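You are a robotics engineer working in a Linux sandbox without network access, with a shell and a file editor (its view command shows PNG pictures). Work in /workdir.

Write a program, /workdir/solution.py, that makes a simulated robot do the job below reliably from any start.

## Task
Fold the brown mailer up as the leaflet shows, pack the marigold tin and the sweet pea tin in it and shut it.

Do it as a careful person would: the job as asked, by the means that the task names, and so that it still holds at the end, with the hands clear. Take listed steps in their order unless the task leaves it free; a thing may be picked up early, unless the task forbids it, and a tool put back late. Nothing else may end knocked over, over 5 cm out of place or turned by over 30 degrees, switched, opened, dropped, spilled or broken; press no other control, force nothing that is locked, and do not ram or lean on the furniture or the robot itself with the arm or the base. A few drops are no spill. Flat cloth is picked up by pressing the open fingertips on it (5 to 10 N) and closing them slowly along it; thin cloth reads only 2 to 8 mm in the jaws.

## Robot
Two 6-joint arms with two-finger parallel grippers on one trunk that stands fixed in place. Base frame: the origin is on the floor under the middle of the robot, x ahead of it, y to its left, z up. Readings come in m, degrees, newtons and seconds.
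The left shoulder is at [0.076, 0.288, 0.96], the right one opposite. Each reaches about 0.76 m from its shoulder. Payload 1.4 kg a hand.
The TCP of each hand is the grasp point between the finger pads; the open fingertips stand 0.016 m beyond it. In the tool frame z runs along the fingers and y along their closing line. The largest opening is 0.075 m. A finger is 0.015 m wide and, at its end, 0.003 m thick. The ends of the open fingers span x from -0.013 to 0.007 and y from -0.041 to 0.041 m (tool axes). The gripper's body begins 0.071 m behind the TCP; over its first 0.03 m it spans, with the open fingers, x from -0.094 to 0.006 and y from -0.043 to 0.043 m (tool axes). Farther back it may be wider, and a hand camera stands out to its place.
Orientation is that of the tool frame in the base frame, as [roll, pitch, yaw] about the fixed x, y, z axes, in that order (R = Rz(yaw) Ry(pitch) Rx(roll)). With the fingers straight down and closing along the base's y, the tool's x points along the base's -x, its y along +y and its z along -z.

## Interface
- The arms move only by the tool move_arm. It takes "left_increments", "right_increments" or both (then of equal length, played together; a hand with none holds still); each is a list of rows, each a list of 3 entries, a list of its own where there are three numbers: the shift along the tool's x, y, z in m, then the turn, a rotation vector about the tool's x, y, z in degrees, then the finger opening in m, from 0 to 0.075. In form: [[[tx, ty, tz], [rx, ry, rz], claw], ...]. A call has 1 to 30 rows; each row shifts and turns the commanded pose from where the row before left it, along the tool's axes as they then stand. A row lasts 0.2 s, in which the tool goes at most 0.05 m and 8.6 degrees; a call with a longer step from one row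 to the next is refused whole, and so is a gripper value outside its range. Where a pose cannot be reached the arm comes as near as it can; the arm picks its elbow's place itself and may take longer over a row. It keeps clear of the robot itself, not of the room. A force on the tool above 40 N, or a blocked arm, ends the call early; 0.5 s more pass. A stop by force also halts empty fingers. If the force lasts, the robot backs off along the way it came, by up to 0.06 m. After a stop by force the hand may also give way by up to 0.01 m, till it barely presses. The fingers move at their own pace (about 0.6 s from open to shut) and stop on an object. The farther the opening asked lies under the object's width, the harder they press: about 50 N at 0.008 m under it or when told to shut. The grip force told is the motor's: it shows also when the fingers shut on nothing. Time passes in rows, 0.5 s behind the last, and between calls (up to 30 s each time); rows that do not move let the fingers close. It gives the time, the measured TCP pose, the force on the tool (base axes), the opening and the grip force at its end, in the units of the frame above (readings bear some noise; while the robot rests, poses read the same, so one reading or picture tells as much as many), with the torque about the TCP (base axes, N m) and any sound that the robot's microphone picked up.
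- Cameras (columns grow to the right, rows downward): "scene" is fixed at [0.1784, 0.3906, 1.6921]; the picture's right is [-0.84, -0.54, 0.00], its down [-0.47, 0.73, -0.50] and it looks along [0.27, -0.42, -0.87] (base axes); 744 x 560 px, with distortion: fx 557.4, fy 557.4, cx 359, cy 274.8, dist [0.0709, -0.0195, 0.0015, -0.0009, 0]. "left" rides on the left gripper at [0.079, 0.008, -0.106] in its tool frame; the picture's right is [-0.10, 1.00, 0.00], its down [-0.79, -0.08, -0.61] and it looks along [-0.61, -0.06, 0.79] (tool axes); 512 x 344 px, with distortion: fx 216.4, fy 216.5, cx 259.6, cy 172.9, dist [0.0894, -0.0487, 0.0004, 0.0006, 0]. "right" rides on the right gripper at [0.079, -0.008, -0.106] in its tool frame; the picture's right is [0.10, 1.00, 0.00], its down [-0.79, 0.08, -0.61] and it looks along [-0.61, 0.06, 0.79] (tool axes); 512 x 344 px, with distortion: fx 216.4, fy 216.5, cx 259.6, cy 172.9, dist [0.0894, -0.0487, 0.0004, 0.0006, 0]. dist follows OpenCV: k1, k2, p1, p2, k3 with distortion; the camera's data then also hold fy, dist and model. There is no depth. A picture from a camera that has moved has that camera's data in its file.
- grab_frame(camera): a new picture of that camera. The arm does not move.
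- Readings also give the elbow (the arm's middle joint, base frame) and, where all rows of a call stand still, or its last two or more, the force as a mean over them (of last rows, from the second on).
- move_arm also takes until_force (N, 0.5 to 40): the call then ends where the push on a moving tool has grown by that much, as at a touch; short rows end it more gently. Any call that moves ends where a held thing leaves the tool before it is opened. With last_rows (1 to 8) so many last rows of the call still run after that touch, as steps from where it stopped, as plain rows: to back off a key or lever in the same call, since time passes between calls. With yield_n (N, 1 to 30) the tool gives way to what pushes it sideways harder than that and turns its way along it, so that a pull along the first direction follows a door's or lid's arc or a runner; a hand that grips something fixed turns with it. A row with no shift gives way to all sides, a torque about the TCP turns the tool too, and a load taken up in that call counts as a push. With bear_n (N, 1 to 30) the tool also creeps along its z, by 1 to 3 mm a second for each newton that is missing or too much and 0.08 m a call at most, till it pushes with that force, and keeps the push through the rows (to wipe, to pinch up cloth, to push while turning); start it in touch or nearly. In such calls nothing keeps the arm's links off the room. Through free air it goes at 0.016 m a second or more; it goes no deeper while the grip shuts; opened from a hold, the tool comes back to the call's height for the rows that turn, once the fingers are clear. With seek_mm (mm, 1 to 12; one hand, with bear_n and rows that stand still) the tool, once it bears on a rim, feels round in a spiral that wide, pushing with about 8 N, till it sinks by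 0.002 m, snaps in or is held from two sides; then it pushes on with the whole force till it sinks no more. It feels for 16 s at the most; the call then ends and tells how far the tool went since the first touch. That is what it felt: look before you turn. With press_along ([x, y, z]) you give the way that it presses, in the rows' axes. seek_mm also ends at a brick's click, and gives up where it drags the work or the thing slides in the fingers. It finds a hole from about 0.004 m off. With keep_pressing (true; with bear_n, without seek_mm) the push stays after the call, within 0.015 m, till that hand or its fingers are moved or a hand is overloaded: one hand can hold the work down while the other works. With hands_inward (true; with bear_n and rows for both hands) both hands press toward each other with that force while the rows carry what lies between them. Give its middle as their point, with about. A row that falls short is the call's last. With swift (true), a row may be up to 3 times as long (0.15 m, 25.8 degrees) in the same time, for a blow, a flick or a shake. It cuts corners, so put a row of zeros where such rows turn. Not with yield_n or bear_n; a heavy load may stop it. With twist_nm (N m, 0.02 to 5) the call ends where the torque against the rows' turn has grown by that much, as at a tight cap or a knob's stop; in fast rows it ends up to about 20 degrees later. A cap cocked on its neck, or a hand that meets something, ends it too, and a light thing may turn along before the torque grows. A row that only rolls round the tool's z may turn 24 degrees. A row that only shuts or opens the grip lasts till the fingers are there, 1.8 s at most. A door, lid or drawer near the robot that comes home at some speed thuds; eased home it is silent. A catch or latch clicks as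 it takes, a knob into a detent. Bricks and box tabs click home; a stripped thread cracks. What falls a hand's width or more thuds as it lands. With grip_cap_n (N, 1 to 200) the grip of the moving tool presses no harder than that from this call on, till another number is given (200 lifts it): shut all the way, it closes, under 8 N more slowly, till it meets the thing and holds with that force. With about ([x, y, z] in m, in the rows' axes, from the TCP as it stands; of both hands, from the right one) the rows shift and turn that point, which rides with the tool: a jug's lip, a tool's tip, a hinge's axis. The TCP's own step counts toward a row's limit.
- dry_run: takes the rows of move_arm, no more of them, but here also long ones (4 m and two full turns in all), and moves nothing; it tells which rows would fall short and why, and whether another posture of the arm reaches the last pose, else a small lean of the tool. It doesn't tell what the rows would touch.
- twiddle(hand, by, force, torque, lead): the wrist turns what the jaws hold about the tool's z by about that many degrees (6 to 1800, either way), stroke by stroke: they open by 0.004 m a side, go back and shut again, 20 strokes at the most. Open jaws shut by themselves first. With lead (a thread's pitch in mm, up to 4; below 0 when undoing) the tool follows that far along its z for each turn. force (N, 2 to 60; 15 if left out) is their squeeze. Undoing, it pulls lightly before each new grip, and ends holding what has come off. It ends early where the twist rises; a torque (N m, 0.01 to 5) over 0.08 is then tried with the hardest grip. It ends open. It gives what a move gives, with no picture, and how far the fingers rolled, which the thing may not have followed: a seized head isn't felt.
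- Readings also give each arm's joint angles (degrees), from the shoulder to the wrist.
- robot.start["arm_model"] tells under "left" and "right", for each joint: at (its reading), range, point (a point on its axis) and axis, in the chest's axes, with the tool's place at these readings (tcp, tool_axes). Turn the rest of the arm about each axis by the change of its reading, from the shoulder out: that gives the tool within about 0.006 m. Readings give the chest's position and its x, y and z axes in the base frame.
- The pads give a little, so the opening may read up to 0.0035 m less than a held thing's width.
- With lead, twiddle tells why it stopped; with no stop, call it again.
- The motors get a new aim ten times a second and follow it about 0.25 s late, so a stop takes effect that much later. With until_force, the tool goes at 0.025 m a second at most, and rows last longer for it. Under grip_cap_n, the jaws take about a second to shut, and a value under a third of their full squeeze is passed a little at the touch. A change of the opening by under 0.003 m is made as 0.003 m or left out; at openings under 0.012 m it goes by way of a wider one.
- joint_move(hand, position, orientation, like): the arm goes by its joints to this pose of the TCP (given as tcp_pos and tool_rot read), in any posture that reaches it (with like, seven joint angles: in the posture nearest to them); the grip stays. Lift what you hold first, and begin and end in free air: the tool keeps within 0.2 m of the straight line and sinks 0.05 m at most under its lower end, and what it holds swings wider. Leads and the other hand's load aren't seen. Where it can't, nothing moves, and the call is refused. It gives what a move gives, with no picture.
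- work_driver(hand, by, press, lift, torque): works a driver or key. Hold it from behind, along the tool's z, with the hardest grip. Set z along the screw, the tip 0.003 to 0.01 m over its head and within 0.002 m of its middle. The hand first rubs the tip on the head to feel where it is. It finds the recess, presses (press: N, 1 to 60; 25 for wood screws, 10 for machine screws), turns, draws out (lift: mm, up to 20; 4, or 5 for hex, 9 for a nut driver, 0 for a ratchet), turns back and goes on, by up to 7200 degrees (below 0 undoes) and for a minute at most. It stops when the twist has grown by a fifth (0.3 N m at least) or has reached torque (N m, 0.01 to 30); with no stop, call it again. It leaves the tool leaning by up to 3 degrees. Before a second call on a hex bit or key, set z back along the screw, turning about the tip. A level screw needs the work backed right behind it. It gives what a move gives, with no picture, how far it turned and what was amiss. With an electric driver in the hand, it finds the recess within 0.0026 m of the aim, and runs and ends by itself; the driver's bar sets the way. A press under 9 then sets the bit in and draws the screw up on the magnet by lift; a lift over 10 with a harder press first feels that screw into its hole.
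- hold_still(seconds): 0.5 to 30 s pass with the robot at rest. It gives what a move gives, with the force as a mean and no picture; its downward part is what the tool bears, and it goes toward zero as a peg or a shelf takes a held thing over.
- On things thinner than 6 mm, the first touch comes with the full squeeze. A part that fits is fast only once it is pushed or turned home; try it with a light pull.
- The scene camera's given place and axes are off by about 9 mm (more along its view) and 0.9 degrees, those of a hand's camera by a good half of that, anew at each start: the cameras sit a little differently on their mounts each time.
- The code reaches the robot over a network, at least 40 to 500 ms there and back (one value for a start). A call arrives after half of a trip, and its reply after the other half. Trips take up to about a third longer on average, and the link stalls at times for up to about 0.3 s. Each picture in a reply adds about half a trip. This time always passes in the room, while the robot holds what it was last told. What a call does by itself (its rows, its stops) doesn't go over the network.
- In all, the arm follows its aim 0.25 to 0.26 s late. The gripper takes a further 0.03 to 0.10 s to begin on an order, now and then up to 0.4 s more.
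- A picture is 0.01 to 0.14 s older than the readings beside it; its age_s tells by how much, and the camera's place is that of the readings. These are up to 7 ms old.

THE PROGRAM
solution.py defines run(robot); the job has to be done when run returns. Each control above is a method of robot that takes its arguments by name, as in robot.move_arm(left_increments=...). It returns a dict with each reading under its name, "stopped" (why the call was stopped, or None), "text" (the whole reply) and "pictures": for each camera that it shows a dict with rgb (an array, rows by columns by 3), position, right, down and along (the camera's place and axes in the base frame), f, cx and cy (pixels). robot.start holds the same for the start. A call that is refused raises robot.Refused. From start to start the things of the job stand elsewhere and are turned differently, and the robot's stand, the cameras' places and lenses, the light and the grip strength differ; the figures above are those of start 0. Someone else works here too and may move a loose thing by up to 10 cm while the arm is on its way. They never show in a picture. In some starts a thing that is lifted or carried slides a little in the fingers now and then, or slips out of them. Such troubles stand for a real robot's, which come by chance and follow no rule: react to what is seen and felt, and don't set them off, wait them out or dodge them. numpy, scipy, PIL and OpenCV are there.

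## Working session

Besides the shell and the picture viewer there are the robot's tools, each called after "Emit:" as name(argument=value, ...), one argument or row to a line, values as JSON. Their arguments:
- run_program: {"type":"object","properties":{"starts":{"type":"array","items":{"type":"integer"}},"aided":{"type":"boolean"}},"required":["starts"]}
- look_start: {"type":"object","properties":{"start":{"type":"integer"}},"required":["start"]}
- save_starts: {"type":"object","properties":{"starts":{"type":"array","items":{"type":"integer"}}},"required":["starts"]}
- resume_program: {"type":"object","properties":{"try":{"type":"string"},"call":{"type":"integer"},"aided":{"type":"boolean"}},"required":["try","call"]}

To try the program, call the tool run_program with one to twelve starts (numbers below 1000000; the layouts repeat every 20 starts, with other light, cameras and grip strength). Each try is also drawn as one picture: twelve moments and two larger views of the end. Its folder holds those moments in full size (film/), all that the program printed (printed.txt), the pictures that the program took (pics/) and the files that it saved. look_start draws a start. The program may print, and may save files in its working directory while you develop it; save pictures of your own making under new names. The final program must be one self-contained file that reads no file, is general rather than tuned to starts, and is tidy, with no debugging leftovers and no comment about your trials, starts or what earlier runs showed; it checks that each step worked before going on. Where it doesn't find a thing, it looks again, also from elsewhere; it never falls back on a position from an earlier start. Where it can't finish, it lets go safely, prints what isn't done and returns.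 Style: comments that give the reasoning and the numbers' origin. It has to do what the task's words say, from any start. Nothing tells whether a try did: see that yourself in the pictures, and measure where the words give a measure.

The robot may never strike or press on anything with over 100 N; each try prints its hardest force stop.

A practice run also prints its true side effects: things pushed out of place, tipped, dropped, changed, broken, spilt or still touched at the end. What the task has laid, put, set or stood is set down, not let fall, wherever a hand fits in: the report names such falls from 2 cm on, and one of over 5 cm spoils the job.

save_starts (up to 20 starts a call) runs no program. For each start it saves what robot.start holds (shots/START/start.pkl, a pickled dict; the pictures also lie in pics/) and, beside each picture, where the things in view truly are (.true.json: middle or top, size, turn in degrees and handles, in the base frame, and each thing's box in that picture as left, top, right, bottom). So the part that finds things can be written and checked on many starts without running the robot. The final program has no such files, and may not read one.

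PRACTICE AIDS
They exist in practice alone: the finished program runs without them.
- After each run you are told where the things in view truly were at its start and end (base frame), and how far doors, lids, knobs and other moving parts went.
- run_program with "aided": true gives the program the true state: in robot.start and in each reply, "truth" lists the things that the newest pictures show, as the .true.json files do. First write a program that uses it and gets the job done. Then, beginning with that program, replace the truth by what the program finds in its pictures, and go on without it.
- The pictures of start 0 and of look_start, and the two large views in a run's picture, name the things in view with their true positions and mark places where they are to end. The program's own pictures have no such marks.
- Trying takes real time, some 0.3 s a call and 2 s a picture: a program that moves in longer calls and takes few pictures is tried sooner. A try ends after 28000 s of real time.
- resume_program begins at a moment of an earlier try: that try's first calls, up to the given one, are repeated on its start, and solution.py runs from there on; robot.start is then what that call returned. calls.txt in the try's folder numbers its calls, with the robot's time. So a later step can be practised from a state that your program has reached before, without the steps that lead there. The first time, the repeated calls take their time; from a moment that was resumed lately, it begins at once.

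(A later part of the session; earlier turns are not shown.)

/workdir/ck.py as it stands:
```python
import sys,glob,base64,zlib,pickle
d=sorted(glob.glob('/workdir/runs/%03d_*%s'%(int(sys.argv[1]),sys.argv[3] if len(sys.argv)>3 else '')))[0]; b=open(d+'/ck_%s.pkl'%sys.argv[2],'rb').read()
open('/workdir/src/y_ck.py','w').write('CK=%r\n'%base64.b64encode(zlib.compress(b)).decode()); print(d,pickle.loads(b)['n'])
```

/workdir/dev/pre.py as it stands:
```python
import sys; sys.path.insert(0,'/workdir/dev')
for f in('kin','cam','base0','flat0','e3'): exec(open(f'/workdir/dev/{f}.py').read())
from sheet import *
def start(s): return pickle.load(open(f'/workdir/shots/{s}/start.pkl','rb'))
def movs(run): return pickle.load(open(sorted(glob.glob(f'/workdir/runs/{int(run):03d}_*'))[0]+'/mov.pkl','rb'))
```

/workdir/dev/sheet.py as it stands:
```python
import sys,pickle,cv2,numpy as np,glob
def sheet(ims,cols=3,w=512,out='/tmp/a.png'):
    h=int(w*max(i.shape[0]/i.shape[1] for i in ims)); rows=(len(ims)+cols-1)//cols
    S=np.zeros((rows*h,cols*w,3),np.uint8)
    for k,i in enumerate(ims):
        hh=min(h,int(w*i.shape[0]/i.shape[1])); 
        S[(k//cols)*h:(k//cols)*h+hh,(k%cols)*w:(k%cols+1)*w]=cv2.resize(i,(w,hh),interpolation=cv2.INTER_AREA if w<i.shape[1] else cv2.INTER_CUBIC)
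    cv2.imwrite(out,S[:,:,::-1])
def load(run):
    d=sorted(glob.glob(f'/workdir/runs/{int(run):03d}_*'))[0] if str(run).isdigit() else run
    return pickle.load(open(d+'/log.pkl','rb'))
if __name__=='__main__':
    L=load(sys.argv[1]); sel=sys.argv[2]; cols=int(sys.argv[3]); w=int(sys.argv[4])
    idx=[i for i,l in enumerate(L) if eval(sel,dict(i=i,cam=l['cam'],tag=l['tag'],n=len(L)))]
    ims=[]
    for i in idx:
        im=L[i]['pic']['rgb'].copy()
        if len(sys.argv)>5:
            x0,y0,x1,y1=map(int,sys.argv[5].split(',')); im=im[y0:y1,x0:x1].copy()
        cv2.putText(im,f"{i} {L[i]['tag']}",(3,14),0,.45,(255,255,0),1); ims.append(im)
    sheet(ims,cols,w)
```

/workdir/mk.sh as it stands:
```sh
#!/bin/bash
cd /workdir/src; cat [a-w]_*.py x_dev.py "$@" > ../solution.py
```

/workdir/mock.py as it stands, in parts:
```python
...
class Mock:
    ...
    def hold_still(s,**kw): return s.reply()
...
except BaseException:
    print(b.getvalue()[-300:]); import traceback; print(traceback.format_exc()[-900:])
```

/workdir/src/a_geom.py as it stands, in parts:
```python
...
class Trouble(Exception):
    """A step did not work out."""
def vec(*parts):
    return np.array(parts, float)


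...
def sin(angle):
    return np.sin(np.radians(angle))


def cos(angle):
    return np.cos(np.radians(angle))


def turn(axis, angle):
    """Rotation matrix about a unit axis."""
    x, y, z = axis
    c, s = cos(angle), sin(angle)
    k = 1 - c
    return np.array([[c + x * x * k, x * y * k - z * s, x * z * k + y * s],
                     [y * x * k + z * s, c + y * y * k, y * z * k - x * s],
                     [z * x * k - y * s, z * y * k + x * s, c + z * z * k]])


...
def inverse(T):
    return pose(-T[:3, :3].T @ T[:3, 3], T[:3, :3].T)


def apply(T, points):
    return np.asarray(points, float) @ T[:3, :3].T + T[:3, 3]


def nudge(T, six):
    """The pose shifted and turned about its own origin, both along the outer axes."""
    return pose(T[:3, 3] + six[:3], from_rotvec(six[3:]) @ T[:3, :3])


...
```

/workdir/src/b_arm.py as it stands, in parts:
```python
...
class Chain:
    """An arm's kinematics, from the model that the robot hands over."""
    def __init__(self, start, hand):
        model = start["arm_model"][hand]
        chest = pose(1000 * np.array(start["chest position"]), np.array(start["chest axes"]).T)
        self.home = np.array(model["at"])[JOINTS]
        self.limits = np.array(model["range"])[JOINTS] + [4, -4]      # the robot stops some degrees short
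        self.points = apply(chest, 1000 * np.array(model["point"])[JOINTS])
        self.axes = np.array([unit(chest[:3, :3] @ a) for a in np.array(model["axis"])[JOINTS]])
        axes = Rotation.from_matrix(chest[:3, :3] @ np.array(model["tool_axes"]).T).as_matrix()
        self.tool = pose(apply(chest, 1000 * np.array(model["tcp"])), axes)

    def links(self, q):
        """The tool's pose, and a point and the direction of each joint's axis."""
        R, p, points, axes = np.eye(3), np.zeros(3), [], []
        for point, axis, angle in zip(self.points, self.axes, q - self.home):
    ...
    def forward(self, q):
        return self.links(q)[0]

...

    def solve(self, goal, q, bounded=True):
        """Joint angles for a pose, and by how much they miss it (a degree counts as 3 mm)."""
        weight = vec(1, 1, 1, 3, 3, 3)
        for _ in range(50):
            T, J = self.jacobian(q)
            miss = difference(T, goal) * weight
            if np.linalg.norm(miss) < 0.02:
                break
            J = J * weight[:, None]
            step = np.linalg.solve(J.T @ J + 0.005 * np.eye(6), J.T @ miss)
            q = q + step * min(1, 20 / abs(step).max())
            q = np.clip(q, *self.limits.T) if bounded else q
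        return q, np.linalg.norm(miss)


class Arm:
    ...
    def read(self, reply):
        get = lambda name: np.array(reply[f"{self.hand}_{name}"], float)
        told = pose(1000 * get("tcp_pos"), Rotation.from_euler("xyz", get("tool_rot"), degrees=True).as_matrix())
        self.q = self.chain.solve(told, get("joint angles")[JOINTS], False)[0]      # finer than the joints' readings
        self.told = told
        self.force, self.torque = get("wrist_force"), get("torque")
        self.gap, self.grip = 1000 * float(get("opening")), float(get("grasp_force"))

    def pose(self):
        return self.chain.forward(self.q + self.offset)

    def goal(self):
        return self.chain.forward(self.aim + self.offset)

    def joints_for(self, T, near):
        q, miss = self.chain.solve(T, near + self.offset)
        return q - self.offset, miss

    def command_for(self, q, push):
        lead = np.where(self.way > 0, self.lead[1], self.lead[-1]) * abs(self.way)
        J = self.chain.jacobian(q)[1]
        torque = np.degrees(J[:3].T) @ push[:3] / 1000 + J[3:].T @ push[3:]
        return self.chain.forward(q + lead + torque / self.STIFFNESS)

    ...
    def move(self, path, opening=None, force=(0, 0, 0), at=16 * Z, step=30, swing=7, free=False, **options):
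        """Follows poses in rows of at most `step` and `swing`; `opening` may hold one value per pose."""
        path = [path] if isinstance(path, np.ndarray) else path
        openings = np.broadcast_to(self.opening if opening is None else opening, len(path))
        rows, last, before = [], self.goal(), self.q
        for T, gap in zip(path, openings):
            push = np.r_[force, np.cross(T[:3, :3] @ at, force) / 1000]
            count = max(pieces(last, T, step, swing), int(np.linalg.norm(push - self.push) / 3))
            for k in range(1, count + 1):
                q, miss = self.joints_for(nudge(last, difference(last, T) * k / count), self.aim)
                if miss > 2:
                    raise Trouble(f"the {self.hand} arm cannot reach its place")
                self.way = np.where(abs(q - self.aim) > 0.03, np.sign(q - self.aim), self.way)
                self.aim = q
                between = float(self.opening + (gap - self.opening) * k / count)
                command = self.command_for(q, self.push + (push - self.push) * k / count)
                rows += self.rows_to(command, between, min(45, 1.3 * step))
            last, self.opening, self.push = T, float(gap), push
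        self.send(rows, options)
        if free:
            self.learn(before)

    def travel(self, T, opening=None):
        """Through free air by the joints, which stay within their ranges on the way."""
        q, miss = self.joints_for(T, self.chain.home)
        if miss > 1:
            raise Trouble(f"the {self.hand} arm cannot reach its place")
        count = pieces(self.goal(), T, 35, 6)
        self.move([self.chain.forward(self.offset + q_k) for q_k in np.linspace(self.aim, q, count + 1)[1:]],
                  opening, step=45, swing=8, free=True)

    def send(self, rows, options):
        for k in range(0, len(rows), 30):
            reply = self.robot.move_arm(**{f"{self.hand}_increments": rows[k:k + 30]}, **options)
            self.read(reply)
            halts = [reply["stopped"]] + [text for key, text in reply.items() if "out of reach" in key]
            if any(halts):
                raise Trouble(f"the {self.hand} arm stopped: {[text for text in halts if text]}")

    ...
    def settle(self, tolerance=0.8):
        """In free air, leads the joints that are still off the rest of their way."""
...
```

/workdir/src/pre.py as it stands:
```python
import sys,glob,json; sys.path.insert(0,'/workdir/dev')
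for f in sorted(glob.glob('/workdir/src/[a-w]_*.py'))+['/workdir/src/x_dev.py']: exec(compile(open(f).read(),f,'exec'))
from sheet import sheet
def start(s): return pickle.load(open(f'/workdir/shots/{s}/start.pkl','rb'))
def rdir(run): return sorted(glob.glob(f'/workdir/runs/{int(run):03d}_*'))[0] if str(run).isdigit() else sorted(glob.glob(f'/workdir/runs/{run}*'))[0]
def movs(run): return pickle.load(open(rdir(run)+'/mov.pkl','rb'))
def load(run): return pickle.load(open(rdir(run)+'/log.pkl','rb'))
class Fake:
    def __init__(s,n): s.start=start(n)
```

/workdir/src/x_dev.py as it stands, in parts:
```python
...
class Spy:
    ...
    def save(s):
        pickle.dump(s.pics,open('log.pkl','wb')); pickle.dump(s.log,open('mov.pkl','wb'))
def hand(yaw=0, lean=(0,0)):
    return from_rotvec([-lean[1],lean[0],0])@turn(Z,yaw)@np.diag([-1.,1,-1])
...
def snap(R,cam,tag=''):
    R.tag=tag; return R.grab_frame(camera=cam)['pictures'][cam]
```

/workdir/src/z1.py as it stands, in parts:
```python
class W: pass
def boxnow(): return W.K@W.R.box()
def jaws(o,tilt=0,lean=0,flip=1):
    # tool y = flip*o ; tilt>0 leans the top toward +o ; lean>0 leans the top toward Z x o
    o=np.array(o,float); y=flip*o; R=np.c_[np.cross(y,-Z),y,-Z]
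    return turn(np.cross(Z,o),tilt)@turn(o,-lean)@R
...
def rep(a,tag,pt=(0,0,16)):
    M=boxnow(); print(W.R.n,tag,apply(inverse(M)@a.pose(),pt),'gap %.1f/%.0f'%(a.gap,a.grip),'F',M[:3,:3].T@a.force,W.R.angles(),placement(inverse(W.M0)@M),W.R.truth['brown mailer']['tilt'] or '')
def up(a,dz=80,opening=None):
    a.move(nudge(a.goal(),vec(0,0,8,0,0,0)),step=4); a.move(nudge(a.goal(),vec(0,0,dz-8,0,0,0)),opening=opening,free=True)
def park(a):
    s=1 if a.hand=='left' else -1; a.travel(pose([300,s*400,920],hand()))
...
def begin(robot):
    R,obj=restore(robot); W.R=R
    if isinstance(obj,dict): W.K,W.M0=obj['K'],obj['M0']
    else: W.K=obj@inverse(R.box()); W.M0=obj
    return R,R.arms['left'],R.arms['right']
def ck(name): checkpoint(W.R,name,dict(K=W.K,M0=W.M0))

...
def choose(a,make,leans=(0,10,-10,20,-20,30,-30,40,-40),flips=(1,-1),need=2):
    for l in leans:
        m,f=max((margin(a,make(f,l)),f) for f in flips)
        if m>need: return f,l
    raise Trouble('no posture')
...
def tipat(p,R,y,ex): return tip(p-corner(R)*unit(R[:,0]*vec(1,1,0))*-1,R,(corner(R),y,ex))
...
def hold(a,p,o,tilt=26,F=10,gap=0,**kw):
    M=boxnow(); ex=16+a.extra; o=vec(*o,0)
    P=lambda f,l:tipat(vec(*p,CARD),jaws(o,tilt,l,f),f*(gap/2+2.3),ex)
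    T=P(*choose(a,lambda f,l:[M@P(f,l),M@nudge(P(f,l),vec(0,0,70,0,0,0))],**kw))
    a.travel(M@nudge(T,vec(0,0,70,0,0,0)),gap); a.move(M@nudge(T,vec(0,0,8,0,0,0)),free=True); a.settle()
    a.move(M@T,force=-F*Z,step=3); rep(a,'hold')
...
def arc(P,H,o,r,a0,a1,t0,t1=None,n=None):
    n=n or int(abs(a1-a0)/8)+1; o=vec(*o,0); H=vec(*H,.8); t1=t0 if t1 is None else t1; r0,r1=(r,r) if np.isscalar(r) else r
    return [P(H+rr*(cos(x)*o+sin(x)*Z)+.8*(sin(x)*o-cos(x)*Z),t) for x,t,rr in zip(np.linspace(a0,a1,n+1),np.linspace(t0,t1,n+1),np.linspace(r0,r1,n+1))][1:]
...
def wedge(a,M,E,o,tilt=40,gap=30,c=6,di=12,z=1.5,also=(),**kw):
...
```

```bash
cd /workdir; python3 ck.py 34 set; cat > src/t3.py <<'E'
def run(robot):
    R,L,Rt=begin(robot)
    try:
        hold(L,(0,38),(0,1))
        a=Rt; M=boxnow(); H=(25,-53.5); o=(0,-1)
        P,pt=wedge(a,M,(25,-105.4),o,also=[((25,-15,4),26)])
        a.move(arc(P,H,o,(44,40),3,60,40),step=5); rep(a,'60',pt)
        if R.truth['front wall']['now']<30 and type(R.r).__name__!='Mock': return
        a.move(arc(P,H,o,40,60,90,40,26),step=6); rep(a,'90',pt)
        a.move(arc(P,H,o,40,90,35,26),step=6); rep(a,'rest',pt)
        a.move(arc(P,H,o,40,35,120,26),step=6); rep(a,'120',pt); snap(R,'scene')
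        a.move(arc(P,H,o,40,120,45,26),step=6); rep(a,'rest',pt)
        a.move(arc(P,H,o,40,45,130,26),step=6); rep(a,'130',pt)
        up(L,70); park(L); rep(a,'alone',pt)
        a.move(arc(P,H,o,40,130,150,26),step=6); rep(a,'150',pt)
        a.move(arc(P,H,o,40,150,60,26),step=6); rep(a,'rest',pt)
        a.move(arc(P,H,o,40,60,165,26),step=6); rep(a,'165',pt)
        a.move(arc(P,H,o,40,165,178,26),step=3,force=-3*Z); rep(a,'178',pt); snap(R,'scene')
        a.move(arc(P,H,o,40,178,70,26),step=6); rep(a,'rest',pt)
        R.hold_still(seconds=20); rep(a,'rest20',pt)
        up(a,70); park(a); snap(R,'scene'); ck('front')
    finally: R.save()
E
./mk.sh y_ck.py z1.py t3.py; python3 mock.py | tail -3| cut -c1-100
```

```text
/workdir/runs/034_start17 150
mock ok ['CK front 178']
```

Emit:
resume_program(
  try="034_start17",
  call=150,
  aided=true,
)

```text
start 17: the program ran to its end; ended at 276 s after 16 calls; force stops 0; side effects: wj mailer is still touched; wj mailer front is still touched; picture: runs/035_start17/film.png
truly, at the start (base frame, m): brown mailer middle [0.356, 0.076, 0.741], turned -77.0 degrees; marigold tin middle [0.4, -0.254, 0.764], turned -82.0 degrees; brown mailer inside top [0.36, 0.076, 0.742], turned -77.0 degrees; sweet pea tin middle [0.49, -0.235, 0.764], turned -74.0 degrees; brown mailer front wall middle [0.279, 0.058, 0.741], turned to 0.0 degrees (shut 90.0, open 0.0); brown mailer left front ear middle [0.256, 0.162, 0.741], turned to -0.0 degrees (shut 90.0, open 0.0); brown mailer left outer wall middle [0.331, 0.185, 0.741], turned to -0.0 degrees (shut 90.0, open 0.0); brown mailer left wall top middle [0.324, 0.212, 0.741], turned to 0.0 degrees (shut 90.0, open 0.0); brown mailer back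 wall middle [0.434, 0.094, 0.741], turned to -0.0 degrees (shut 90.0, open 0.0); brown mailer left back ear middle [0.408, 0.197, 0.741], turned to 0.0 degrees (shut 90.0, open 0.0); brown mailer right front ear middle [0.304, -0.046, 0.741], turned to -0.0 degrees (shut 90.0, open 0.0); brown mailer right outer wall middle [0.381, -0.034, 0.741], turned to -0.0 degrees (shut 90.0, open 0.0); brown mailer left inner wall middle [0.318, 0.239, 0.741], turned to 0.0 degrees (shut 90.0, open 0.0); seed tin board middle [0.445, -0.244, 0.745], turned -78.0 degrees; brown mailer right wall top middle [0.388, -0.061, 0.741], turned to 0.0 degrees (shut 90.0, open 0.0); brown mailer right back ear middle [0.456, -0.011, 0.741], turned to 0.0 degrees (shut 90.0, open 0.0)
truly, at the end (base frame, m): brown mailer middle [0.348, 0.127, 0.742], turned -8.0 degrees; brown mailer inside top [0.348, 0.131, 0.743], turned -8.0 degrees; sweet pea tin middle [0.49, -0.235, 0.764], turned -74.0 degrees; brown mailer back wall middle [0.359, 0.206, 0.741], turned to 0.6 degrees (shut 90.0, open 0.0); brown mailer front wall middle [0.337, 0.051, 0.753], turned to 25.4 degrees (shut 90.0, open 0.0); brown mailer right front ear middle [0.443, 0.037, 0.753], turned to 0.3 degrees (shut 90.0, open 0.0); brown mailer left back ear middle [0.253, 0.219, 0.741], turned to 0.3 degrees (shut 90.0, open 0.0); brown mailer lid middle [0.37, 0.283, 0.741], turned to -0.0 degrees (shut 90.0, open 0.0); brown mailer right back ear middle [0.464, 0.189, 0.741], turned to 0.2 degrees (shut 90.0, open 0.0); brown mailer left outer wall middle [0.237, 0.142, 0.742], turned to 0.1 degrees (shut 90.0, open 0.0); brown mailer right outer wall middle [0.459, 0.111, 0.742], turned to 0.0 degrees (shut 90.0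, open 0.0); brown mailer left front ear middle [0.232, 0.067, 0.753], turned to 0.0 degrees (shut 90.0, open 0.0); brown mailer left wall top middle [0.209, 0.146, 0.742], turned to -0.0 degrees (shut 90.0, open 0.0); brown mailer left lid wing middle [0.274, 0.299, 0.741], turned to 0.7 degrees (shut 90.0, open 0.0); brown mailer right wall top middle [0.487, 0.107, 0.742], turned to -0.2 degrees (shut 90.0, open 0.0); brown mailer right lid wing middle [0.465, 0.272, 0.745], turned to 12.6 degrees (shut 90.0, open 0.0)
truly, parts that move: brown mailer front wall turns from 90 (shut) to 0 (open) degrees: 0 at the start, 0 to 25.4 on the way, 25.4 at the end; brown mailer left front ear turns from 90 (shut) to 0 (open) degrees: -0 at the start, -0 to -0 on the way, 0 at the end; brown mailer left outer wall turns from 90 (shut) to 0 (open) degrees: -0 at the start, -0 to 0.1 on the way, 0.1 at the end; brown mailer left wall top turns from 90 (shut) to 0 (open) degrees: 0 at the start, 0 to 0 on the way, -0 at the end; brown mailer back wall turns from 90 (shut) to 0 (open) degrees: -0 at the start, -0.1 to 0.6 on the way, 0.6 at the end; brown mailer left back ear turns from 90 (shut) to 0 (open) degrees: 0 at the start, 0 to 0.4 on the way, 0.3 at the end; brown mailer right front ear turns from 90 (shut) to 0 (open) degrees: -0 at the start, -0 to 0.3 on the way, 0.3 at the end; brown mailer right outer wall turns from 90 (shut) to 0 (open) degrees: -0 at the start, -0 to 0.2 on the way, 0 at the end
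157 hold [-3.  40.3  2.8] gap 0.0/40 F [-1.   1.1 11.2] fw=6 llw=1 rlw=13 [-51.5   4.   68.6] 
164 before [  24.7 -111.2    0.7] gap 29.8/0 F [ 0.9 -1.1  0.1] fw=6 llw=1 [-51.5   4.   68.6] 
165 under [  24.6 -103.2    1. ] gap 29.8/0 F [-2.7 -3.8  2.1] fw=7 llw=1 [-51.5   4.   68.6] 
166 60 [ 23.4 -96.4  18.6] gap 30.0/1 F [-0.9 -5.5 -0.2] bw=1 fw=25 llw=1 [-51.5   4.   68.6] 1
```

```bash
cd /workdir; python3 - <<'E'
s=open('/workdir/src/t3.py').read()
s=s.replace("a.move(arc(P,H,o,(44,40),3,60,40),step=5); rep(a,'60',pt)","a.move(arc(P,H,o,(48,46),3,30,40),step=5); rep(a,'30',pt); a.move(arc(P,H,o,(46,43),30,55,40),step=5); rep(a,'55',pt); a.move(arc(P,H,o,(43,40),55,70,40,34),step=5); rep(a,'70',pt)").replace("arc(P,H,o,40,60,90,40,26)","arc(P,H,o,40,70,90,34,26)")
open('/workdir/src/t3.py','w').write(s)
E
./mk.sh y_ck.py z1.py t3.py; python3 mock.py | tail -3| cut -c1-100
```

```text
mock ok ['CK front 180']
```

Emit:
resume_program(
  try="034_start17",
  call=150,
  aided=true,
)

```text
start 17: the program ran to its end; ended at 339 s after 37 calls; force stops 0; side effects: none; picture: runs/036_start17/film.png
truly, at the start (base frame, m): brown mailer middle [0.356, 0.076, 0.741], turned -77.0 degrees; marigold tin middle [0.4, -0.254, 0.764], turned -82.0 degrees; brown mailer inside top [0.36, 0.076, 0.742], turned -77.0 degrees; sweet pea tin middle [0.49, -0.235, 0.764], turned -74.0 degrees; brown mailer front wall middle [0.279, 0.058, 0.741], turned to 0.0 degrees (shut 90.0, open 0.0); brown mailer left front ear middle [0.256, 0.162, 0.741], turned to -0.0 degrees (shut 90.0, open 0.0); brown mailer left outer wall middle [0.331, 0.185, 0.741], turned to -0.0 degrees (shut 90.0, open 0.0); brown mailer left wall top middle [0.324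, 0.212, 0.741], turned to 0.0 degrees (shut 90.0, open 0.0); brown mailer back wall middle [0.434, 0.094, 0.741], turned to -0.0 degrees (shut 90.0, open 0.0); brown mailer left back ear middle [0.408, 0.197, 0.741], turned to 0.0 degrees (shut 90.0, open 0.0); brown mailer right front ear middle [0.304, -0.046, 0.741], turned to -0.0 degrees (shut 90.0, open 0.0); brown mailer right outer wall middle [0.381, -0.034, 0.741], turned to -0.0 degrees (shut 90.0, open 0.0); brown mailer left inner wall middle [0.318, 0.239, 0.741], turned to 0.0 degrees (shut 90.0, open 0.0); seed tin board middle [0.445, -0.244, 0.745], turned -78.0 degrees; brown mailer right wall top middle [0.388, -0.061, 0.741], turned to 0.0 degrees (shut 90.0, open 0.0); brown mailer right back ear middle [0.456, -0.011, 0.741], turned to 0.0 degrees (shut 90.0, open 0.0)
truly, at the end (base frame, m): brown mailer middle [0.355, 0.176, 0.741], turned -5.0 degrees; marigold tin middle [0.4, -0.254, 0.764], turned -82.0 degrees; brown mailer inside top [0.355, 0.18, 0.742], turned -5.0 degrees; sweet pea tin middle [0.49, -0.235, 0.764], turned -74.0 degrees; brown mailer left lid wing middle [0.271, 0.343, 0.741], turned to 0.7 degrees (shut 90.0, open 0.0); brown mailer tuck flap middle [0.373, 0.407, 0.745], turned to 11.0 degrees (shut 90.0, open 0.0); brown mailer lid middle [0.367, 0.333, 0.741], turned to 0.0 degrees (shut 90.0, open 0.0); brown mailer left back ear middle [0.255, 0.262, 0.741], turned to 0.3 degrees (shut 90.0, open 0.0); brown mailer back wall middle [0.361, 0.255, 0.741], turned to -0.0 degrees (shut 90.0, open 0.0); seed tin board middle [0.445, -0.244, 0.745], turned -78.0 degrees; brown mailer right lid wing middle [0.464, 0.327, 0.745], turned to 12.6 degrees (shut 90.0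, open 0.0); brown mailer left outer wall middle [0.243, 0.185, 0.741], turned to -0.0 degrees (shut 90.0, open 0.0); brown mailer left wall top middle [0.215, 0.187, 0.741], turned to -0.0 degrees (shut 90.0, open 0.0); brown mailer left inner wall middle [0.187, 0.189, 0.741], turned to -0.0 degrees (shut 90.0, open 0.0); brown mailer right back ear middle [0.467, 0.245, 0.741], turned to 0.2 degrees (shut 90.0, open 0.0); brown mailer left front ear middle [0.243, 0.12, 0.763], turned to 0.0 degrees (shut 90.0, open 0.0)
truly, parts that move: brown mailer front wall turns from 90 (shut) to 0 (open) degrees: 0 at the start, 0 to 120.7 on the way, 63.7 at the end; brown mailer left front ear turns from 90 (shut) to 0 (open) degrees: -0 at the start, -0 to -0 on the way, 0 at the end; brown mailer left outer wall turns from 90 (shut) to 0 (open) degrees: -0 at the start, -0 to 0.1 on the way, -0 at the end; brown mailer left wall top turns from 90 (shut) to 0 (open) degrees: 0 at the start, 0 to 0 on the way, -0 at the end; brown mailer back wall turns from 90 (shut) to 0 (open) degrees: -0 at the start, -0 to 0.8 on the way, -0 at the end; brown mailer left back ear turns from 90 (shut) to 0 (open) degrees: 0 at the start, 0 to 0.3 on the way, 0.3 at the end; brown mailer right front ear turns from 90 (shut) to 0 (open) degrees: -0 at the start, -0 to 0.3 on the way, 0.3 at the end; brown mailer right outer wall turns from 90 (shut) to 0 (open) degrees: -0 at the start, -0 to -0 on the way, 0 at the end
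157 hold [-1.1 41.7  2.7] gap 0.0/40 F [-2.4 -0.2 11.7] fw=6 llw=1 rlw=13 [-51.5   4.   68.6] 
163 before [  24.6 -111.8    1.3] gap 29.8/0 F [ 1.4  0.3 -1.6] fw=6 llw=1 [-51.5   4.   68.6] 
164 under [  23.7 -102.7    0.5] gap 30.0/0 F [-2.3 -3.   2. ] fw=7 llw=1 [-51.5   4.   68.6] 
165 30 [  23.1 -101.8   15.6] gap 30.0/1 F [ 3.1  0.8 -5.2] bw=1 fw=18 llw=1 [-51.5   4.   68.6] 1
166 55 [ 22.4 -99.1  20.2] gap 30.0/2 F [-1.1 -6.6 -0.7] bw=1 fw=24 llw=1 [-51.5   4.   68.6] 1
167 70 [ 22.1 -94.5  23.2] gap 30.0/2 F [-2.3 -8.7  0.3] bw=1 fw=31 llw=1 [-51.5   4.   68.6] 1
168 90 [ 21.6 -69.6  34.9] gap 30.0/1 F [ -5.  -10.    1.8] fw=67 llw=1 [-51.5   4.   68.6] 
169 rest [ 23.9 -90.   18.8] gap 29.8/0 F [0.6 2.7 0.1] fw=39 llw=1 [-51.5   4.   68.6] 
170 120 [ 21.9 -48.6  34.2] gap 30.0/1 F [-1.6 -6.7  2.1] fw=99 llw=1 [-51.5   4.   68.6] 
172 rest [ 23.8 -82.5  25.4] gap 29.8/0 F [ 3.7  4.  -1.2] fw=50 llw=1 [-51.5   4.   68.6] 
173 130 [ 22.5 -34.5  33.3] gap 30.0/0 F [-3.5 -6.6  1.9] fw=121 llw=1 [-51.5   4.   68.6] 
176 alone [ 21.6 -72.4  33.3] gap 30.0/0 F [-3.7 -6.5  1.9] fw=66 riw=1 llw=1 tf=11 [-86.5  16.4  70.3] 
177 150 [ 22.2 -65.4  22.2] gap 29.8/0 F [-2.5 -4.4  1.7] fw=65 riw=1 llw=1 tf=11 [-92.9  20.   71.5] 
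178 rest [  17.7 -120.1   33.9] gap 29.8/0 F [ 3.5  4.6 -0.7] fw=64 llw=1 tf=11 riw=1 [-92.9  20.   71.5] 
179 165 [ 21.3 -66.9  13.1] gap 29.8/0 F [-2.8 -5.3  2. ] fw=64 riw=1 llw=1 tf=11 [-97.5  22.1  72.1] 
180 178 [ 20.1 -71.6  -0.1] gap 29.8/0 F [-0.8 -3.2  5.5] fw=64 riw=1 llw=1 tf=11 [-97.5  22.1  72.1] 
182 rest [  17.  -118.7   36. ] gap 29.8/0 F [ 3.7  3.9 -0.7] fw=64 llw=1 tf=11 riw=1 [-97.5  22.1  72.1] 
183 rest20 [  17.  -118.7   36. ] gap 29.8/0 F [ 3.7  3.9 -0.7] fw=64 llw=1 tf=11 riw=1 [-97.5  22.1  72.1] 
CK front 187
```

```bash
cd /workdir; python3 - <<'E'
s=open('/workdir/src/b_arm.py').read()
s=s.replace("""        rows, last, before = [], self.goal(), self.q
        for T, gap in zip(path, openings):
""","""        forces = np.broadcast_to(force, (len(path), 3))
        rows, last, before = [], self.goal(), self.q
        for T, gap, force in zip(path, openings, forces):
""").replace("`opening` may hold one value per pose","`opening` and `force` may be given per pose")
open('/workdir/src/b_arm.py','w').write(s)
E
cat >> src/z1.py <<'E'
def sweep(a,M,P,pt,H,o,r,a0,a1,t0,t1=None,tau=lambda x:45+.35*x,tag='',rad=0):
    path=arc(P,H,o,r,a0,a1,t0,t1); xs=np.linspace(a0,a1,len(path)+1)[1:]; o3=vec(*o,0); rr=np.mean(r)
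    fs=[M[:3,:3]@(tau(x)/rr*(-sin(x)*o3+cos(x)*Z)-rad*(cos(x)*o3+sin(x)*Z)) for x in xs]
    a.move(path,force=np.array(fs),at=pt,step=6)
    d=apply(inverse(M)@a.pose(),pt)-vec(*H,.8); print('  r %.0f ang %.0f'%(np.hypot(d@o3,d[2]),np.degrees(np.arctan2(d[2],d@o3))),end=' '); rep(a,tag or '%d'%a1,pt)
E
cat > src/t3.py <<'E'
def run(robot):
    R,L,Rt=begin(robot)
    try:
        hold(L,(0,22),(0,1),F=14)
        a=Rt; M=boxnow(); H=(25,-53.5); o=(0,-1); no=lambda x:0
        P,pt=wedge(a,M,(25,-105.4),o,also=[((25,-15,4),26)])
        S=lambda *k,**kw:sweep(a,M,P,pt,H,o,*k,**kw)
        S((48,47),3,30,40)
        if R.truth['front wall']['now']<15 and type(R.r).__name__!='Mock': return
        S((47,44),30,55,40); S((44,41),55,75,40,34); S(41,75,100,34,30); S(41,100,130,30); S(41,130,150,30); snap(R,'scene')
        S(41,150,60,30,tau=no,tag='rest'); S(41,60,165,30); S(41,165,178,30); snap(R,'scene')
        S(41,178,70,30,tau=no,tag='rest')
        R.hold_still(seconds=20); rep(a,'rest20',pt)
        up(a,70); park(a); up(L,70); park(L); snap(R,'scene'); ck('front')
    finally: R.save()
E
./mk.sh y_ck.py z1.py t3.py; python3 mock.py | tail -3| cut -c1-100
```

```text
mock ok ['  r 47 ang 46 158 30 [ 28.8 -86.3  34.6] gap 30.0/0 F [0. 0. 0.] fw=6 riw=1 llw=1 rlw=13 t
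```

Emit:
resume_program(
  try="034_start17",
  call=150,
  aided=true,
)

```text
start 17: the program ran to its end; ended at 327 s after 33 calls; force stops 0; side effects: none; picture: runs/037_start17/film.png
truly, at the start (base frame, m): brown mailer middle [0.356, 0.076, 0.741], turned -77.0 degrees; marigold tin middle [0.4, -0.254, 0.764], turned -82.0 degrees; brown mailer inside top [0.36, 0.076, 0.742], turned -77.0 degrees; sweet pea tin middle [0.49, -0.235, 0.764], turned -74.0 degrees; brown mailer front wall middle [0.279, 0.058, 0.741], turned to 0.0 degrees (shut 90.0, open 0.0); brown mailer left front ear middle [0.256, 0.162, 0.741], turned to -0.0 degrees (shut 90.0, open 0.0); brown mailer left outer wall middle [0.331, 0.185, 0.741], turned to -0.0 degrees (shut 90.0, open 0.0); brown mailer left wall top middle [0.324, 0.212, 0.741], turned to 0.0 degrees (shut 90.0, open 0.0); brown mailer back wall middle [0.434, 0.094, 0.741], turned to -0.0 degrees (shut 90.0, open 0.0); brown mailer left back ear middle [0.408, 0.197, 0.741], turned to 0.0 degrees (shut 90.0, open 0.0); brown mailer right front ear middle [0.304, -0.046, 0.741], turned to -0.0 degrees (shut 90.0, open 0.0); brown mailer right outer wall middle [0.381, -0.034, 0.741], turned to -0.0 degrees (shut 90.0, open 0.0); brown mailer left inner wall middle [0.318, 0.239, 0.741], turned to 0.0 degrees (shut 90.0, open 0.0); seed tin board middle [0.445, -0.244, 0.745], turned -78.0 degrees; brown mailer right wall top middle [0.388, -0.061, 0.741], turned to 0.0 degrees (shut 90.0, open 0.0); brown mailer right back ear middle [0.456, -0.011, 0.741], turned to 0.0 degrees (shut 90.0, open 0.0)
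truly, at the end (base frame, m): brown mailer middle [0.348, 0.127, 0.741], turned -8.0 degrees; marigold tin middle [0.4, -0.254, 0.764], turned -82.0 degrees; brown mailer inside top [0.349, 0.131, 0.742], turned -8.0 degrees; sweet pea tin middle [0.49, -0.235, 0.764], turned -74.0 degrees; brown mailer tuck flap middle [0.38, 0.357, 0.745], turned to 11.0 degrees (shut 90.0, open 0.0); brown mailer left lid wing middle [0.274, 0.298, 0.741], turned to 0.7 degrees (shut 90.0, open 0.0); brown mailer lid middle [0.37, 0.283, 0.741], turned to 0.0 degrees (shut 90.0, open 0.0); seed tin board middle [0.445, -0.244, 0.745], turned -78.0 degrees; brown mailer left back ear middle [0.253, 0.219, 0.741], turned to 0.3 degrees (shut 90.0, open 0.0); brown mailer back wall middle [0.359, 0.206, 0.741], turned to -0.0 degrees (shut 90.0, open 0.0); brown mailer right lid wing middle [0.465, 0.272, 0.745], turned to 12.6 degrees (shut 90.0, open 0.0); brown mailer left outer wall middle [0.237, 0.142, 0.741], turned to 0.0 degrees (shut 90.0, open 0.0); brown mailer left wall top middle [0.209, 0.146, 0.741], turned to -0.0 degrees (shut 90.0, open 0.0); brown mailer left inner wall middle [0.181, 0.15, 0.741], turned to -0.0 degrees (shut 90.0, open 0.0); brown mailer right back ear middle [0.464, 0.189, 0.741], turned to 0.2 degrees (shut 90.0, open 0.0); brown mailer left front ear middle [0.235, 0.079, 0.765], turned to -19.8 degrees (shut 90.0, open 0.0)
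truly, parts that move: brown mailer front wall turns from 90 (shut) to 0 (open) degrees: 0 at the start, 0 to 152.8 on the way, 86.6 at the end; brown mailer left front ear turns from 90 (shut) to 0 (open) degrees: -0 at the start, -35 to -0 on the way, -19.8 at the end; brown mailer left outer wall turns from 90 (shut) to 0 (open) degrees: -0 at the start, -0 to 0.1 on the way, 0 at the end; brown mailer left wall top turns from 90 (shut) to 0 (open) degrees: 0 at the start, 0 to 0 on the way, -0 at the end; brown mailer back wall turns from 90 (shut) to 0 (open) degrees: -0 at the start, -0 to -0 on the way, -0 at the end; brown mailer left back ear turns from 90 (shut) to 0 (open) degrees: 0 at the start, 0 to 0.3 on the way, 0.3 at the end; brown mailer right front ear turns from 90 (shut) to 0 (open) degrees: -0 at the start, -35 to 0.3 on the way, -19.8 at the end; brown mailer right outer wall turns from 90 (shut) to 0 (open) degrees: -0 at the start, -0 to -0 on the way, 0 at the end
157 hold [-2.9 27.6  2.4] gap 0.0/40 F [-3.7 -0.1 16.5] fw=6 llw=1 [-51.5   4.   68.6] 
162 before [  25.5 -111.     1.8] gap 29.8/0 F [ 3.3  2.4 -2.2] fw=6 llw=1 [-51.5   4.   68.6] 
163 under [  23.5 -102.1   -0.4] gap 29.8/0 F [-0.9 -1.8  1.9] fw=7 llw=1 [-51.5   4.   68.6] 
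  r 49 ang 21 164 30 [ 24.2 -98.9  18.3] gap 30.0/0 F [-0.3 -1.7 -3.8] fw=24 llw=1 [-51.5   4.   68.6] 
  r 46 ang 35 165 55 [ 23.3 -91.3  27.1] gap 30.0/0 F [-0.5 -5.9 -0.1] fw=38 llw=1 [-51.5   4.   68.6] 
  r 41 ang 66 166 75 [ 23.5 -69.9  38.1] gap 30.0/0 F [-4.5 -7.9  1.6] fw=68 llw=1 [-51.5   4.   68.6] 
  r 41 ang 96 167 100 [ 23.5 -48.9  41.7] gap 30.0/1 F [-4.9 -6.5  0.1] fw=97 llw=1 [-51.5   4.   68.6] 
  r 41 ang 126 168 130 [ 23.  -29.3  33.8] gap 30.0/0 F [-2.5 -5.2  3.9] fw=126 riw=1 [-51.5   4.   68.6] 
  r 41 ang 142 169 150 [ 22.6 -21.8  26. ] gap 29.8/0 F [-5.1 -8.4  6. ] fw=141 rfe=-5 lfe=-5 riw=1 [-51.5   4.   68.6] 
  r 40 ang 57 171 rest [ 24.6 -75.4  34.5] gap 29.8/0 F [ 2.6  3.1 -0.7] fw=75 rfe=-1 lfe=-1 llw=1 [-51.5   4.   68.6] 
  r 43 ang 148 172 165 [ 26.6 -17.1  23.8] gap 29.8/0 F [-1.4 -7.1  7.2] fw=146 rfe=-16 lfe=-16 riw=1 [-51.5   4.   68.6] 
  r 43 ang 154 173 178 [ 26.4 -14.7  19.4] gap 29.8/0 F [-3.3 -9.9  9. ] fw=152 rfe=-31 lfe=-31 riw=1 [-51.5   4.   68.6] 
  r 41 ang 68 175 rest [ 24.  -68.8  38.6] gap 29.8/0 F [ 2.1  4.7 -0.5] fw=87 rfe=-20 lfe=-20 llw=1 [-51.5   4.   68.6] 
176 rest20 [ 24.  -68.8  38.6] gap 29.8/0 F [ 2.1  4.7 -0.5] fw=87 rfe=-20 lfe=-20 llw=1 [-51.5   4.   68.6] 
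CK front 183
```

```bash
cd /workdir; ls runs/037_start17/film runs/037_start17/pics; python3 - <<'E'
exec(open('/workdir/src/pre.py').read())
P=load(37); ims=[p['pic']['rgb'] for p in P]
f=sorted(glob.glob('runs/037_start17/film/*.png')); im=cv2.imread(f[7])[...,::-1]; print(im.shape)
sheet([ims[1],im],2,800)
E
```

```text
runs/037_start17/film:
00_250s.png
01_250s.png
02_250s.png
03_265s.png
04_279s.png
05_280s.png
06_280s.png
07_289s.png
08_314s.png
09_327s.png
10_327s.png
11_327s.png

runs/037_start17/pics:
185_scene.json
185_scene.png
207_scene.json
207_scene.png
211_scene.json
211_scene.png
221_scene.json
221_scene.png
(400, 640, 3)
```

View /tmp/a.png

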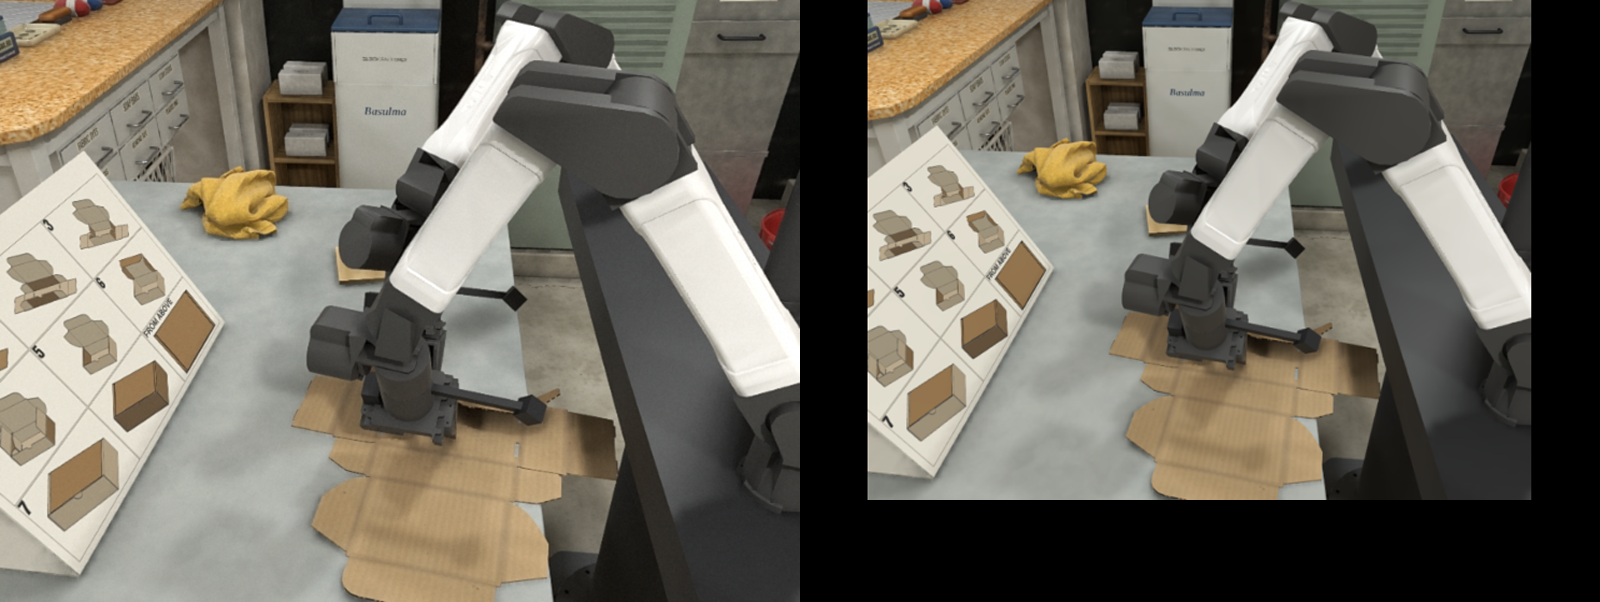

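```bash
cd /workdir; python3 ck.py 37 front; cat >> src/z1.py <<'E'
def mock(): return type(W.R.r).__name__=='Mock'
def pusher(a,M,o,pts,**kw):
    # closed fingers; pts: (point, tilt) that must be reachable
    o=vec(*o,0); ex=16+a.extra
    Q=lambda f,l,p,t:tipat(vec(*p),jaws(o,t,l,f),0,ex)
    f,l=choose(a,lambda f,l:[M@Q(f,l,p,t) for p,t in pts],**kw); print('pusher',f,l)
    return (lambda p,t:M@Q(f,l,p,t)),vec(0,0,ex)
def polar(H,o,r,x): return vec(*H,.8)+r*(cos(x)*vec(*o,0)+sin(x)*Z)
E
cat > src/t3.py <<'E'
def run(robot):
    R,L,Rt=begin(robot)
    try:
        hold(Rt,(0,8),(0,-1),tilt=42,F=14)
        a=L; M=boxnow(); H=(0,53.5); o=(0,1); no=lambda x:0
        P,pt=pusher(a,M,o,[((0,265,3),55),((0,15,20),50)])
        a.travel(P((0,270,50),55),0); a.move(P((0,268,10),55),free=True); a.move(P((0,263,3.3),55),free=True); a.settle(); rep(a,'before',pt)
        a.move(P((0,251,3.3),55),step=3); rep(a,'under',pt)
        a.move(arc(P,H,o,(197,193),1,29,55),step=8); rep(a,'lifted',pt); snap(R,'scene')
        if R.truth['back wall']['now']<5 and not mock(): return
        for r,x in((144,36),(101,56),(70,62),(42,65)): a.move(P(polar(H,o,r,x),55),step=8); rep(a,'r%d'%r,pt)
        snap(R,'scene')
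        S=lambda *k,**kw:sweep(a,M,P,pt,H,o,*k,**kw)
        S(41,65,100,55,50); S(41,100,130,50); S(41,130,150,50); S(41,150,160,50); snap(R,'scene')
        S(41,160,65,50,tau=no,tag='rest')
        a.move(P((0,140,70),50)); up(a,70); park(a); a=Rt; a.move(nudge(a.goal(),vec(0,0,8,0,0,0)),step=4); a.move(a.goal()@pose(-60*Z)); up(a,40); park(a); snap(R,'scene'); rep(a,'end'); ck('back')
    finally: R.save()
E
./mk.sh y_ck.py z1.py t3.py; python3 mock.py | tail -3| cut -c1-100
```

```text
/workdir/runs/037_start17 183
    raise Trouble(f"the {self.hand} arm cannot reach its place")
<run_path>.Trouble: the left arm cannot reach its place
```

```bash
cd /workdir; sed -i 's/print(traceback.format_exc()\[-900:\])/e=sys.exc_info(); print([(f.name,f.line[:110]) for f in traceback.extract_tb(e[2])][1:3],repr(e[1]))/' mock.py; python3 mock.py | tail -2 | cut -c1-400
```

```text
[('run', 'a.travel(P((0,270,50),55),0); a.move(P((0,268,10),55),free=True); a.move(P((0,263,3.3),55),free=True); a.settl'), ('travel', 'raise Trouble(f"the {self.hand} arm cannot reach its place")')] Trouble('the left arm cannot reach its place')
```

```bash
cd /workdir; python3 - <<'E'
exec(open('/workdir/src/pre.py').read())
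np.set_printoptions(precision=3,suppress=True)
for s in (17,3):
  st=start(s)
  for h in('left','right'):
    c=Chain(st,h); T,p,ax=c.links(vec(0,0,0,0,90,0)); print(s,h,c.home); print(np.c_[p,ax]); print(T[:3])
    if s==3: break
E
```

```text
17 left [33.66 20.12 86.99 73.23 89.64 33.33]
[[  60.22   299.876  919.       0.       0.      -1.   ]
 [  80.189  299.83   959.9      0.       1.       0.   ]
 [  80.178  299.858 1223.907    0.       1.      -0.   ]
 [  20.136  299.834 1468.92     0.       1.       0.   ]
 [ -19.328  299.878 1542.987   -1.       0.       0.   ]
 [  20.097  299.889 1578.223   -0.       0.      -1.   ]]
[[   1.       0.       0.      64.09 ]
 [  -0.       1.      -0.     299.876]
 [  -0.       0.       1.    1709.299]]
17 right [13.66  9.81 93.73 76.02 89.63 13.77]
[[  59.98  -300.124  919.       0.       0.       1.   ]
 [  79.941 -300.146  959.9      0.       1.       0.   ]
 [  79.958 -300.071 1223.862    0.       1.       0.   ]
 [  19.935 -300.126 1468.837    0.       1.      -0.   ]
 [ -19.639 -300.093 1542.743    1.      -0.       0.   ]
 [  19.903 -300.155 1578.141   -0.      -0.       1.   ]]
[[   1.       0.      -0.      63.881]
 [  -0.       1.      -0.    -300.118]
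 [   0.       0.       1.    1709.087]]
3 left [41.15 11.08 84.93 83.8  89.57 40.88]
[[  60.12   299.976  918.9      0.       0.      -1.   ]
 [  80.101  299.899  959.8      0.       1.       0.   ]
 [  80.104  299.884 1223.822    0.       1.       0.   ]
 [  20.126  299.949 1468.782    0.       1.       0.   ]
 [ -19.459  299.975 1542.713   -1.       0.      -0.   ]
 [  20.009  299.969 1578.084    0.       0.      -1.   ]]
[[   1.       0.      -0.      63.98 ]
 [  -0.       1.      -0.     299.99 ]
 [   0.       0.       1.    1709.097]]
```

```bash
cd /workdir; mkdir -p old; cp -r src old/src1; python3 - <<'E'
s=open('src/b_arm.py').read()
s=s.replace('''        self.tool = pose(apply(chest, 1000 * np.array(model["tcp"])), axes)
''','''        self.tool = pose(apply(chest, 1000 * np.array(model["tcp"])), axes)
        T, self.upright, axes = self.links(vec(0, 0, 0, 0, 90, 0))      # the arm stretched straight up
        self.sense = axes[0, 2]         # the left arm counts its first, fifth and sixth joint the other way round
        self.wrist = apply(inverse(T), vec(*self.upright[5, :2], self.upright[4, 2]))
''')
s=s.replace('''    def solve(self, goal, q, bounded=True):''','''    def rough(self, poses):
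        """Joint angles for many poses at once, in closed form, and how many degrees the elbow is from straight."""
        foot, shoulder, elbow, forearm, wrist = self.upright[:5]
        R = poses[..., :3, :3]
        x, y, z = np.moveaxis(poses[..., :3, 3] + R @ self.wrist - vec(*foot[:2], shoulder[2]), -1, 0)
        heading = angle_of(x, y)
        across = R[..., 1, :] * cos(heading)[..., None] - R[..., 0, :] * sin(heading)[..., None]
        pitch = angle_of(R[..., 2, 2], R[..., 0, 2] * cos(heading) + R[..., 1, 2] * sin(heading)) % 360
        out = np.hypot(x, y) - (shoulder - foot)[0] - (wrist - forearm)[2] * sin(pitch)
        up = z - (wrist - forearm)[2] * cos(pitch)
        a, b = np.linalg.norm(elbow - shoulder), np.linalg.norm(forearm - elbow)
        stretch = (out ** 2 + up ** 2 - a * a - b * b) / (2 * a * b)
        bend = np.degrees(np.arccos(np.clip(stretch, -1, 1)))
        q2 = angle_of(up, out) - angle_of(a + b * cos(bend), b * sin(bend))
        q3 = bend - angle_of((forearm - elbow)[2], (forearm - elbow)[0])
        side, roll = -np.degrees(np.arcsin(np.clip(across[..., 2], -1, 1))), angle_of(across[..., 1], across[..., 0])
        q = np.stack([self.sense * heading, q2, q3, pitch - q2 - q3, 90 + self.sense * side, self.sense * roll], -1)
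        return q, bend - 100 * np.maximum(stretch - 1, 0)

    def solve(self, goal, q, bounded=True):''')
s=s.replace('''    def command_for(self, q, push):''','''    def slack(self, poses):
        """Degrees that the tightest joint has to spare at each pose; nearness to the robot's beam counts alike."""
        q, bend = self.chain.rough(poses)
        q = q - self.offset
        joints = np.minimum(q - self.chain.limits[:, 0], self.chain.limits[:, 1] - q).min(-1)
        nearest = (poses[..., 0, :3] @ HAND_CORNERS.T).min(-1) + poses[..., 0, 3]
        return np.minimum(np.minimum(joints, (bend - 20) / 2), (nearest - BEAM) / 2)

    def command_for(self, q, push):''')
i=s.index('    def travel('); j=s.index('    def send(')
s=s[:i]+'''    def posture(self, T):
        q, miss = self.joints_for(T, self.chain.rough(T)[0] - self.offset)
        if miss > 1:
            raise Trouble(f"the {self.hand} arm cannot reach its place")
        return q

    def between(self, first, last):
        """Poses along a move by the joints, which stay within their ranges on the way."""
        count = int(abs(last - first).max() / 4) + 1
        return [self.chain.forward(self.offset + q) for q in np.linspace(first, last, count + 1)[1:]]

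    def travel(self, T, opening=None):
        self.move(self.between(self.aim, self.posture(T)), opening, step=45, swing=8, free=True)

'''+s[j:]
open('src/b_arm.py','w').write(s)
s=open('src/a_geom.py').read()
s=s.replace('''def turn(axis, angle):''','''def angle_of(x, y):
    return np.degrees(np.arctan2(y, x))


def turn(axis, angle):''')
s+='''def raised(T, height):
    return pose(T[:3, 3] + height * Z, T[:3, :3])


'''
open('src/a_geom.py','w').write(s)
E
cat > src/a_hand.py <<'E'
# The hand in the tool's frame, as blocks from corner to corner: body, motor with wrist, and camera on its stalk.
BLOCKS = np.array([[(-94, -43, -101), (7, 43, -71)], [(-80, -36, -205), (-8, 36, -101)],
                   [(0, -23, -122), (97, 23, -90)]], float)
HAND_CORNERS = np.array([corner for block in BLOCKS for corner in product(*block.T)] + [(0, 0, 16)])
BEAM = 135      # the robot keeps its hands ahead of this x, clear of the beam that carries the arms


def jaws(out, tilt=0, lean=0, spin=0):
    """Tool axes for fingers that close along `out`, leant across that line and then tilted toward `out`."""
    upright = np.c_[np.cross(out, -Z), out, -Z] @ turn(Z, spin)
    return turn(np.cross(Z, out), tilt) @ turn(out, -lean) @ upright


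def hand_clearance(T, gap, points, fingers=True):
    """About how far the nearest of the points lies outside the hand."""
    local = (points - T[:3, 3]) @ T[:3, :3]
    least = np.maximum(BLOCKS[:, :1] - local, local - BLOCKS[:, 1:]).max(2).min(initial=99)
    if fingers:
        x, y, back = local[:, 0], abs(local[:, 1]) - gap / 2, 16 - local[:, 2]
        # From its tip a finger thickens slowly, and widens at 38 degrees toward -x.
        outside = np.max([-back, back - 87, x - 7, -0.79 * (x + 6) - 0.62 * back, -y, y - 3 - 0.08 * back], 0)
        least = outside.min(initial=least)
    return least


def hand_points(T, gap):
    """Points all over the hand, for the other hand to keep clear of."""
    points = [p for low, high in BLOCKS for p in product(*(np.linspace(a, b, 5) for a, b in zip(low, high)))]
    points += [(x, side * (gap / 2 + 2), 16 - back) for side in (-1, 1) for back in range(0, 87, 12)
               for x in np.linspace(7, -6 - 0.78 * back, 2 + back // 15)]
    return apply(T, points)


E
sed -i '1s/^/from itertools import product\n\n/' src/a_geom.py
python3 - <<'E'
exec(open('/workdir/src/pre.py').read())
rng=np.random.default_rng(0)
for h in('left','right'):
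    c=Chain(start(3),h); q=rng.uniform([-80,0,30,-60,30,-110],[80,80,140,80,150,110],(200,6)); T=np.array([c.forward(x) for x in q])
    e=c.rough(T)[0]-q; print(np.percentile(abs(e),95,axis=0),abs(e).max(0))
E
```

```text
[0.  0.  0.1 0.  0.  0. ] [  0.    0.1   0.1 360.    0.    0. ]
[0.  0.  0.1 0.  0.  0. ] [0.  0.  0.1 0.  0.  0. ]
```

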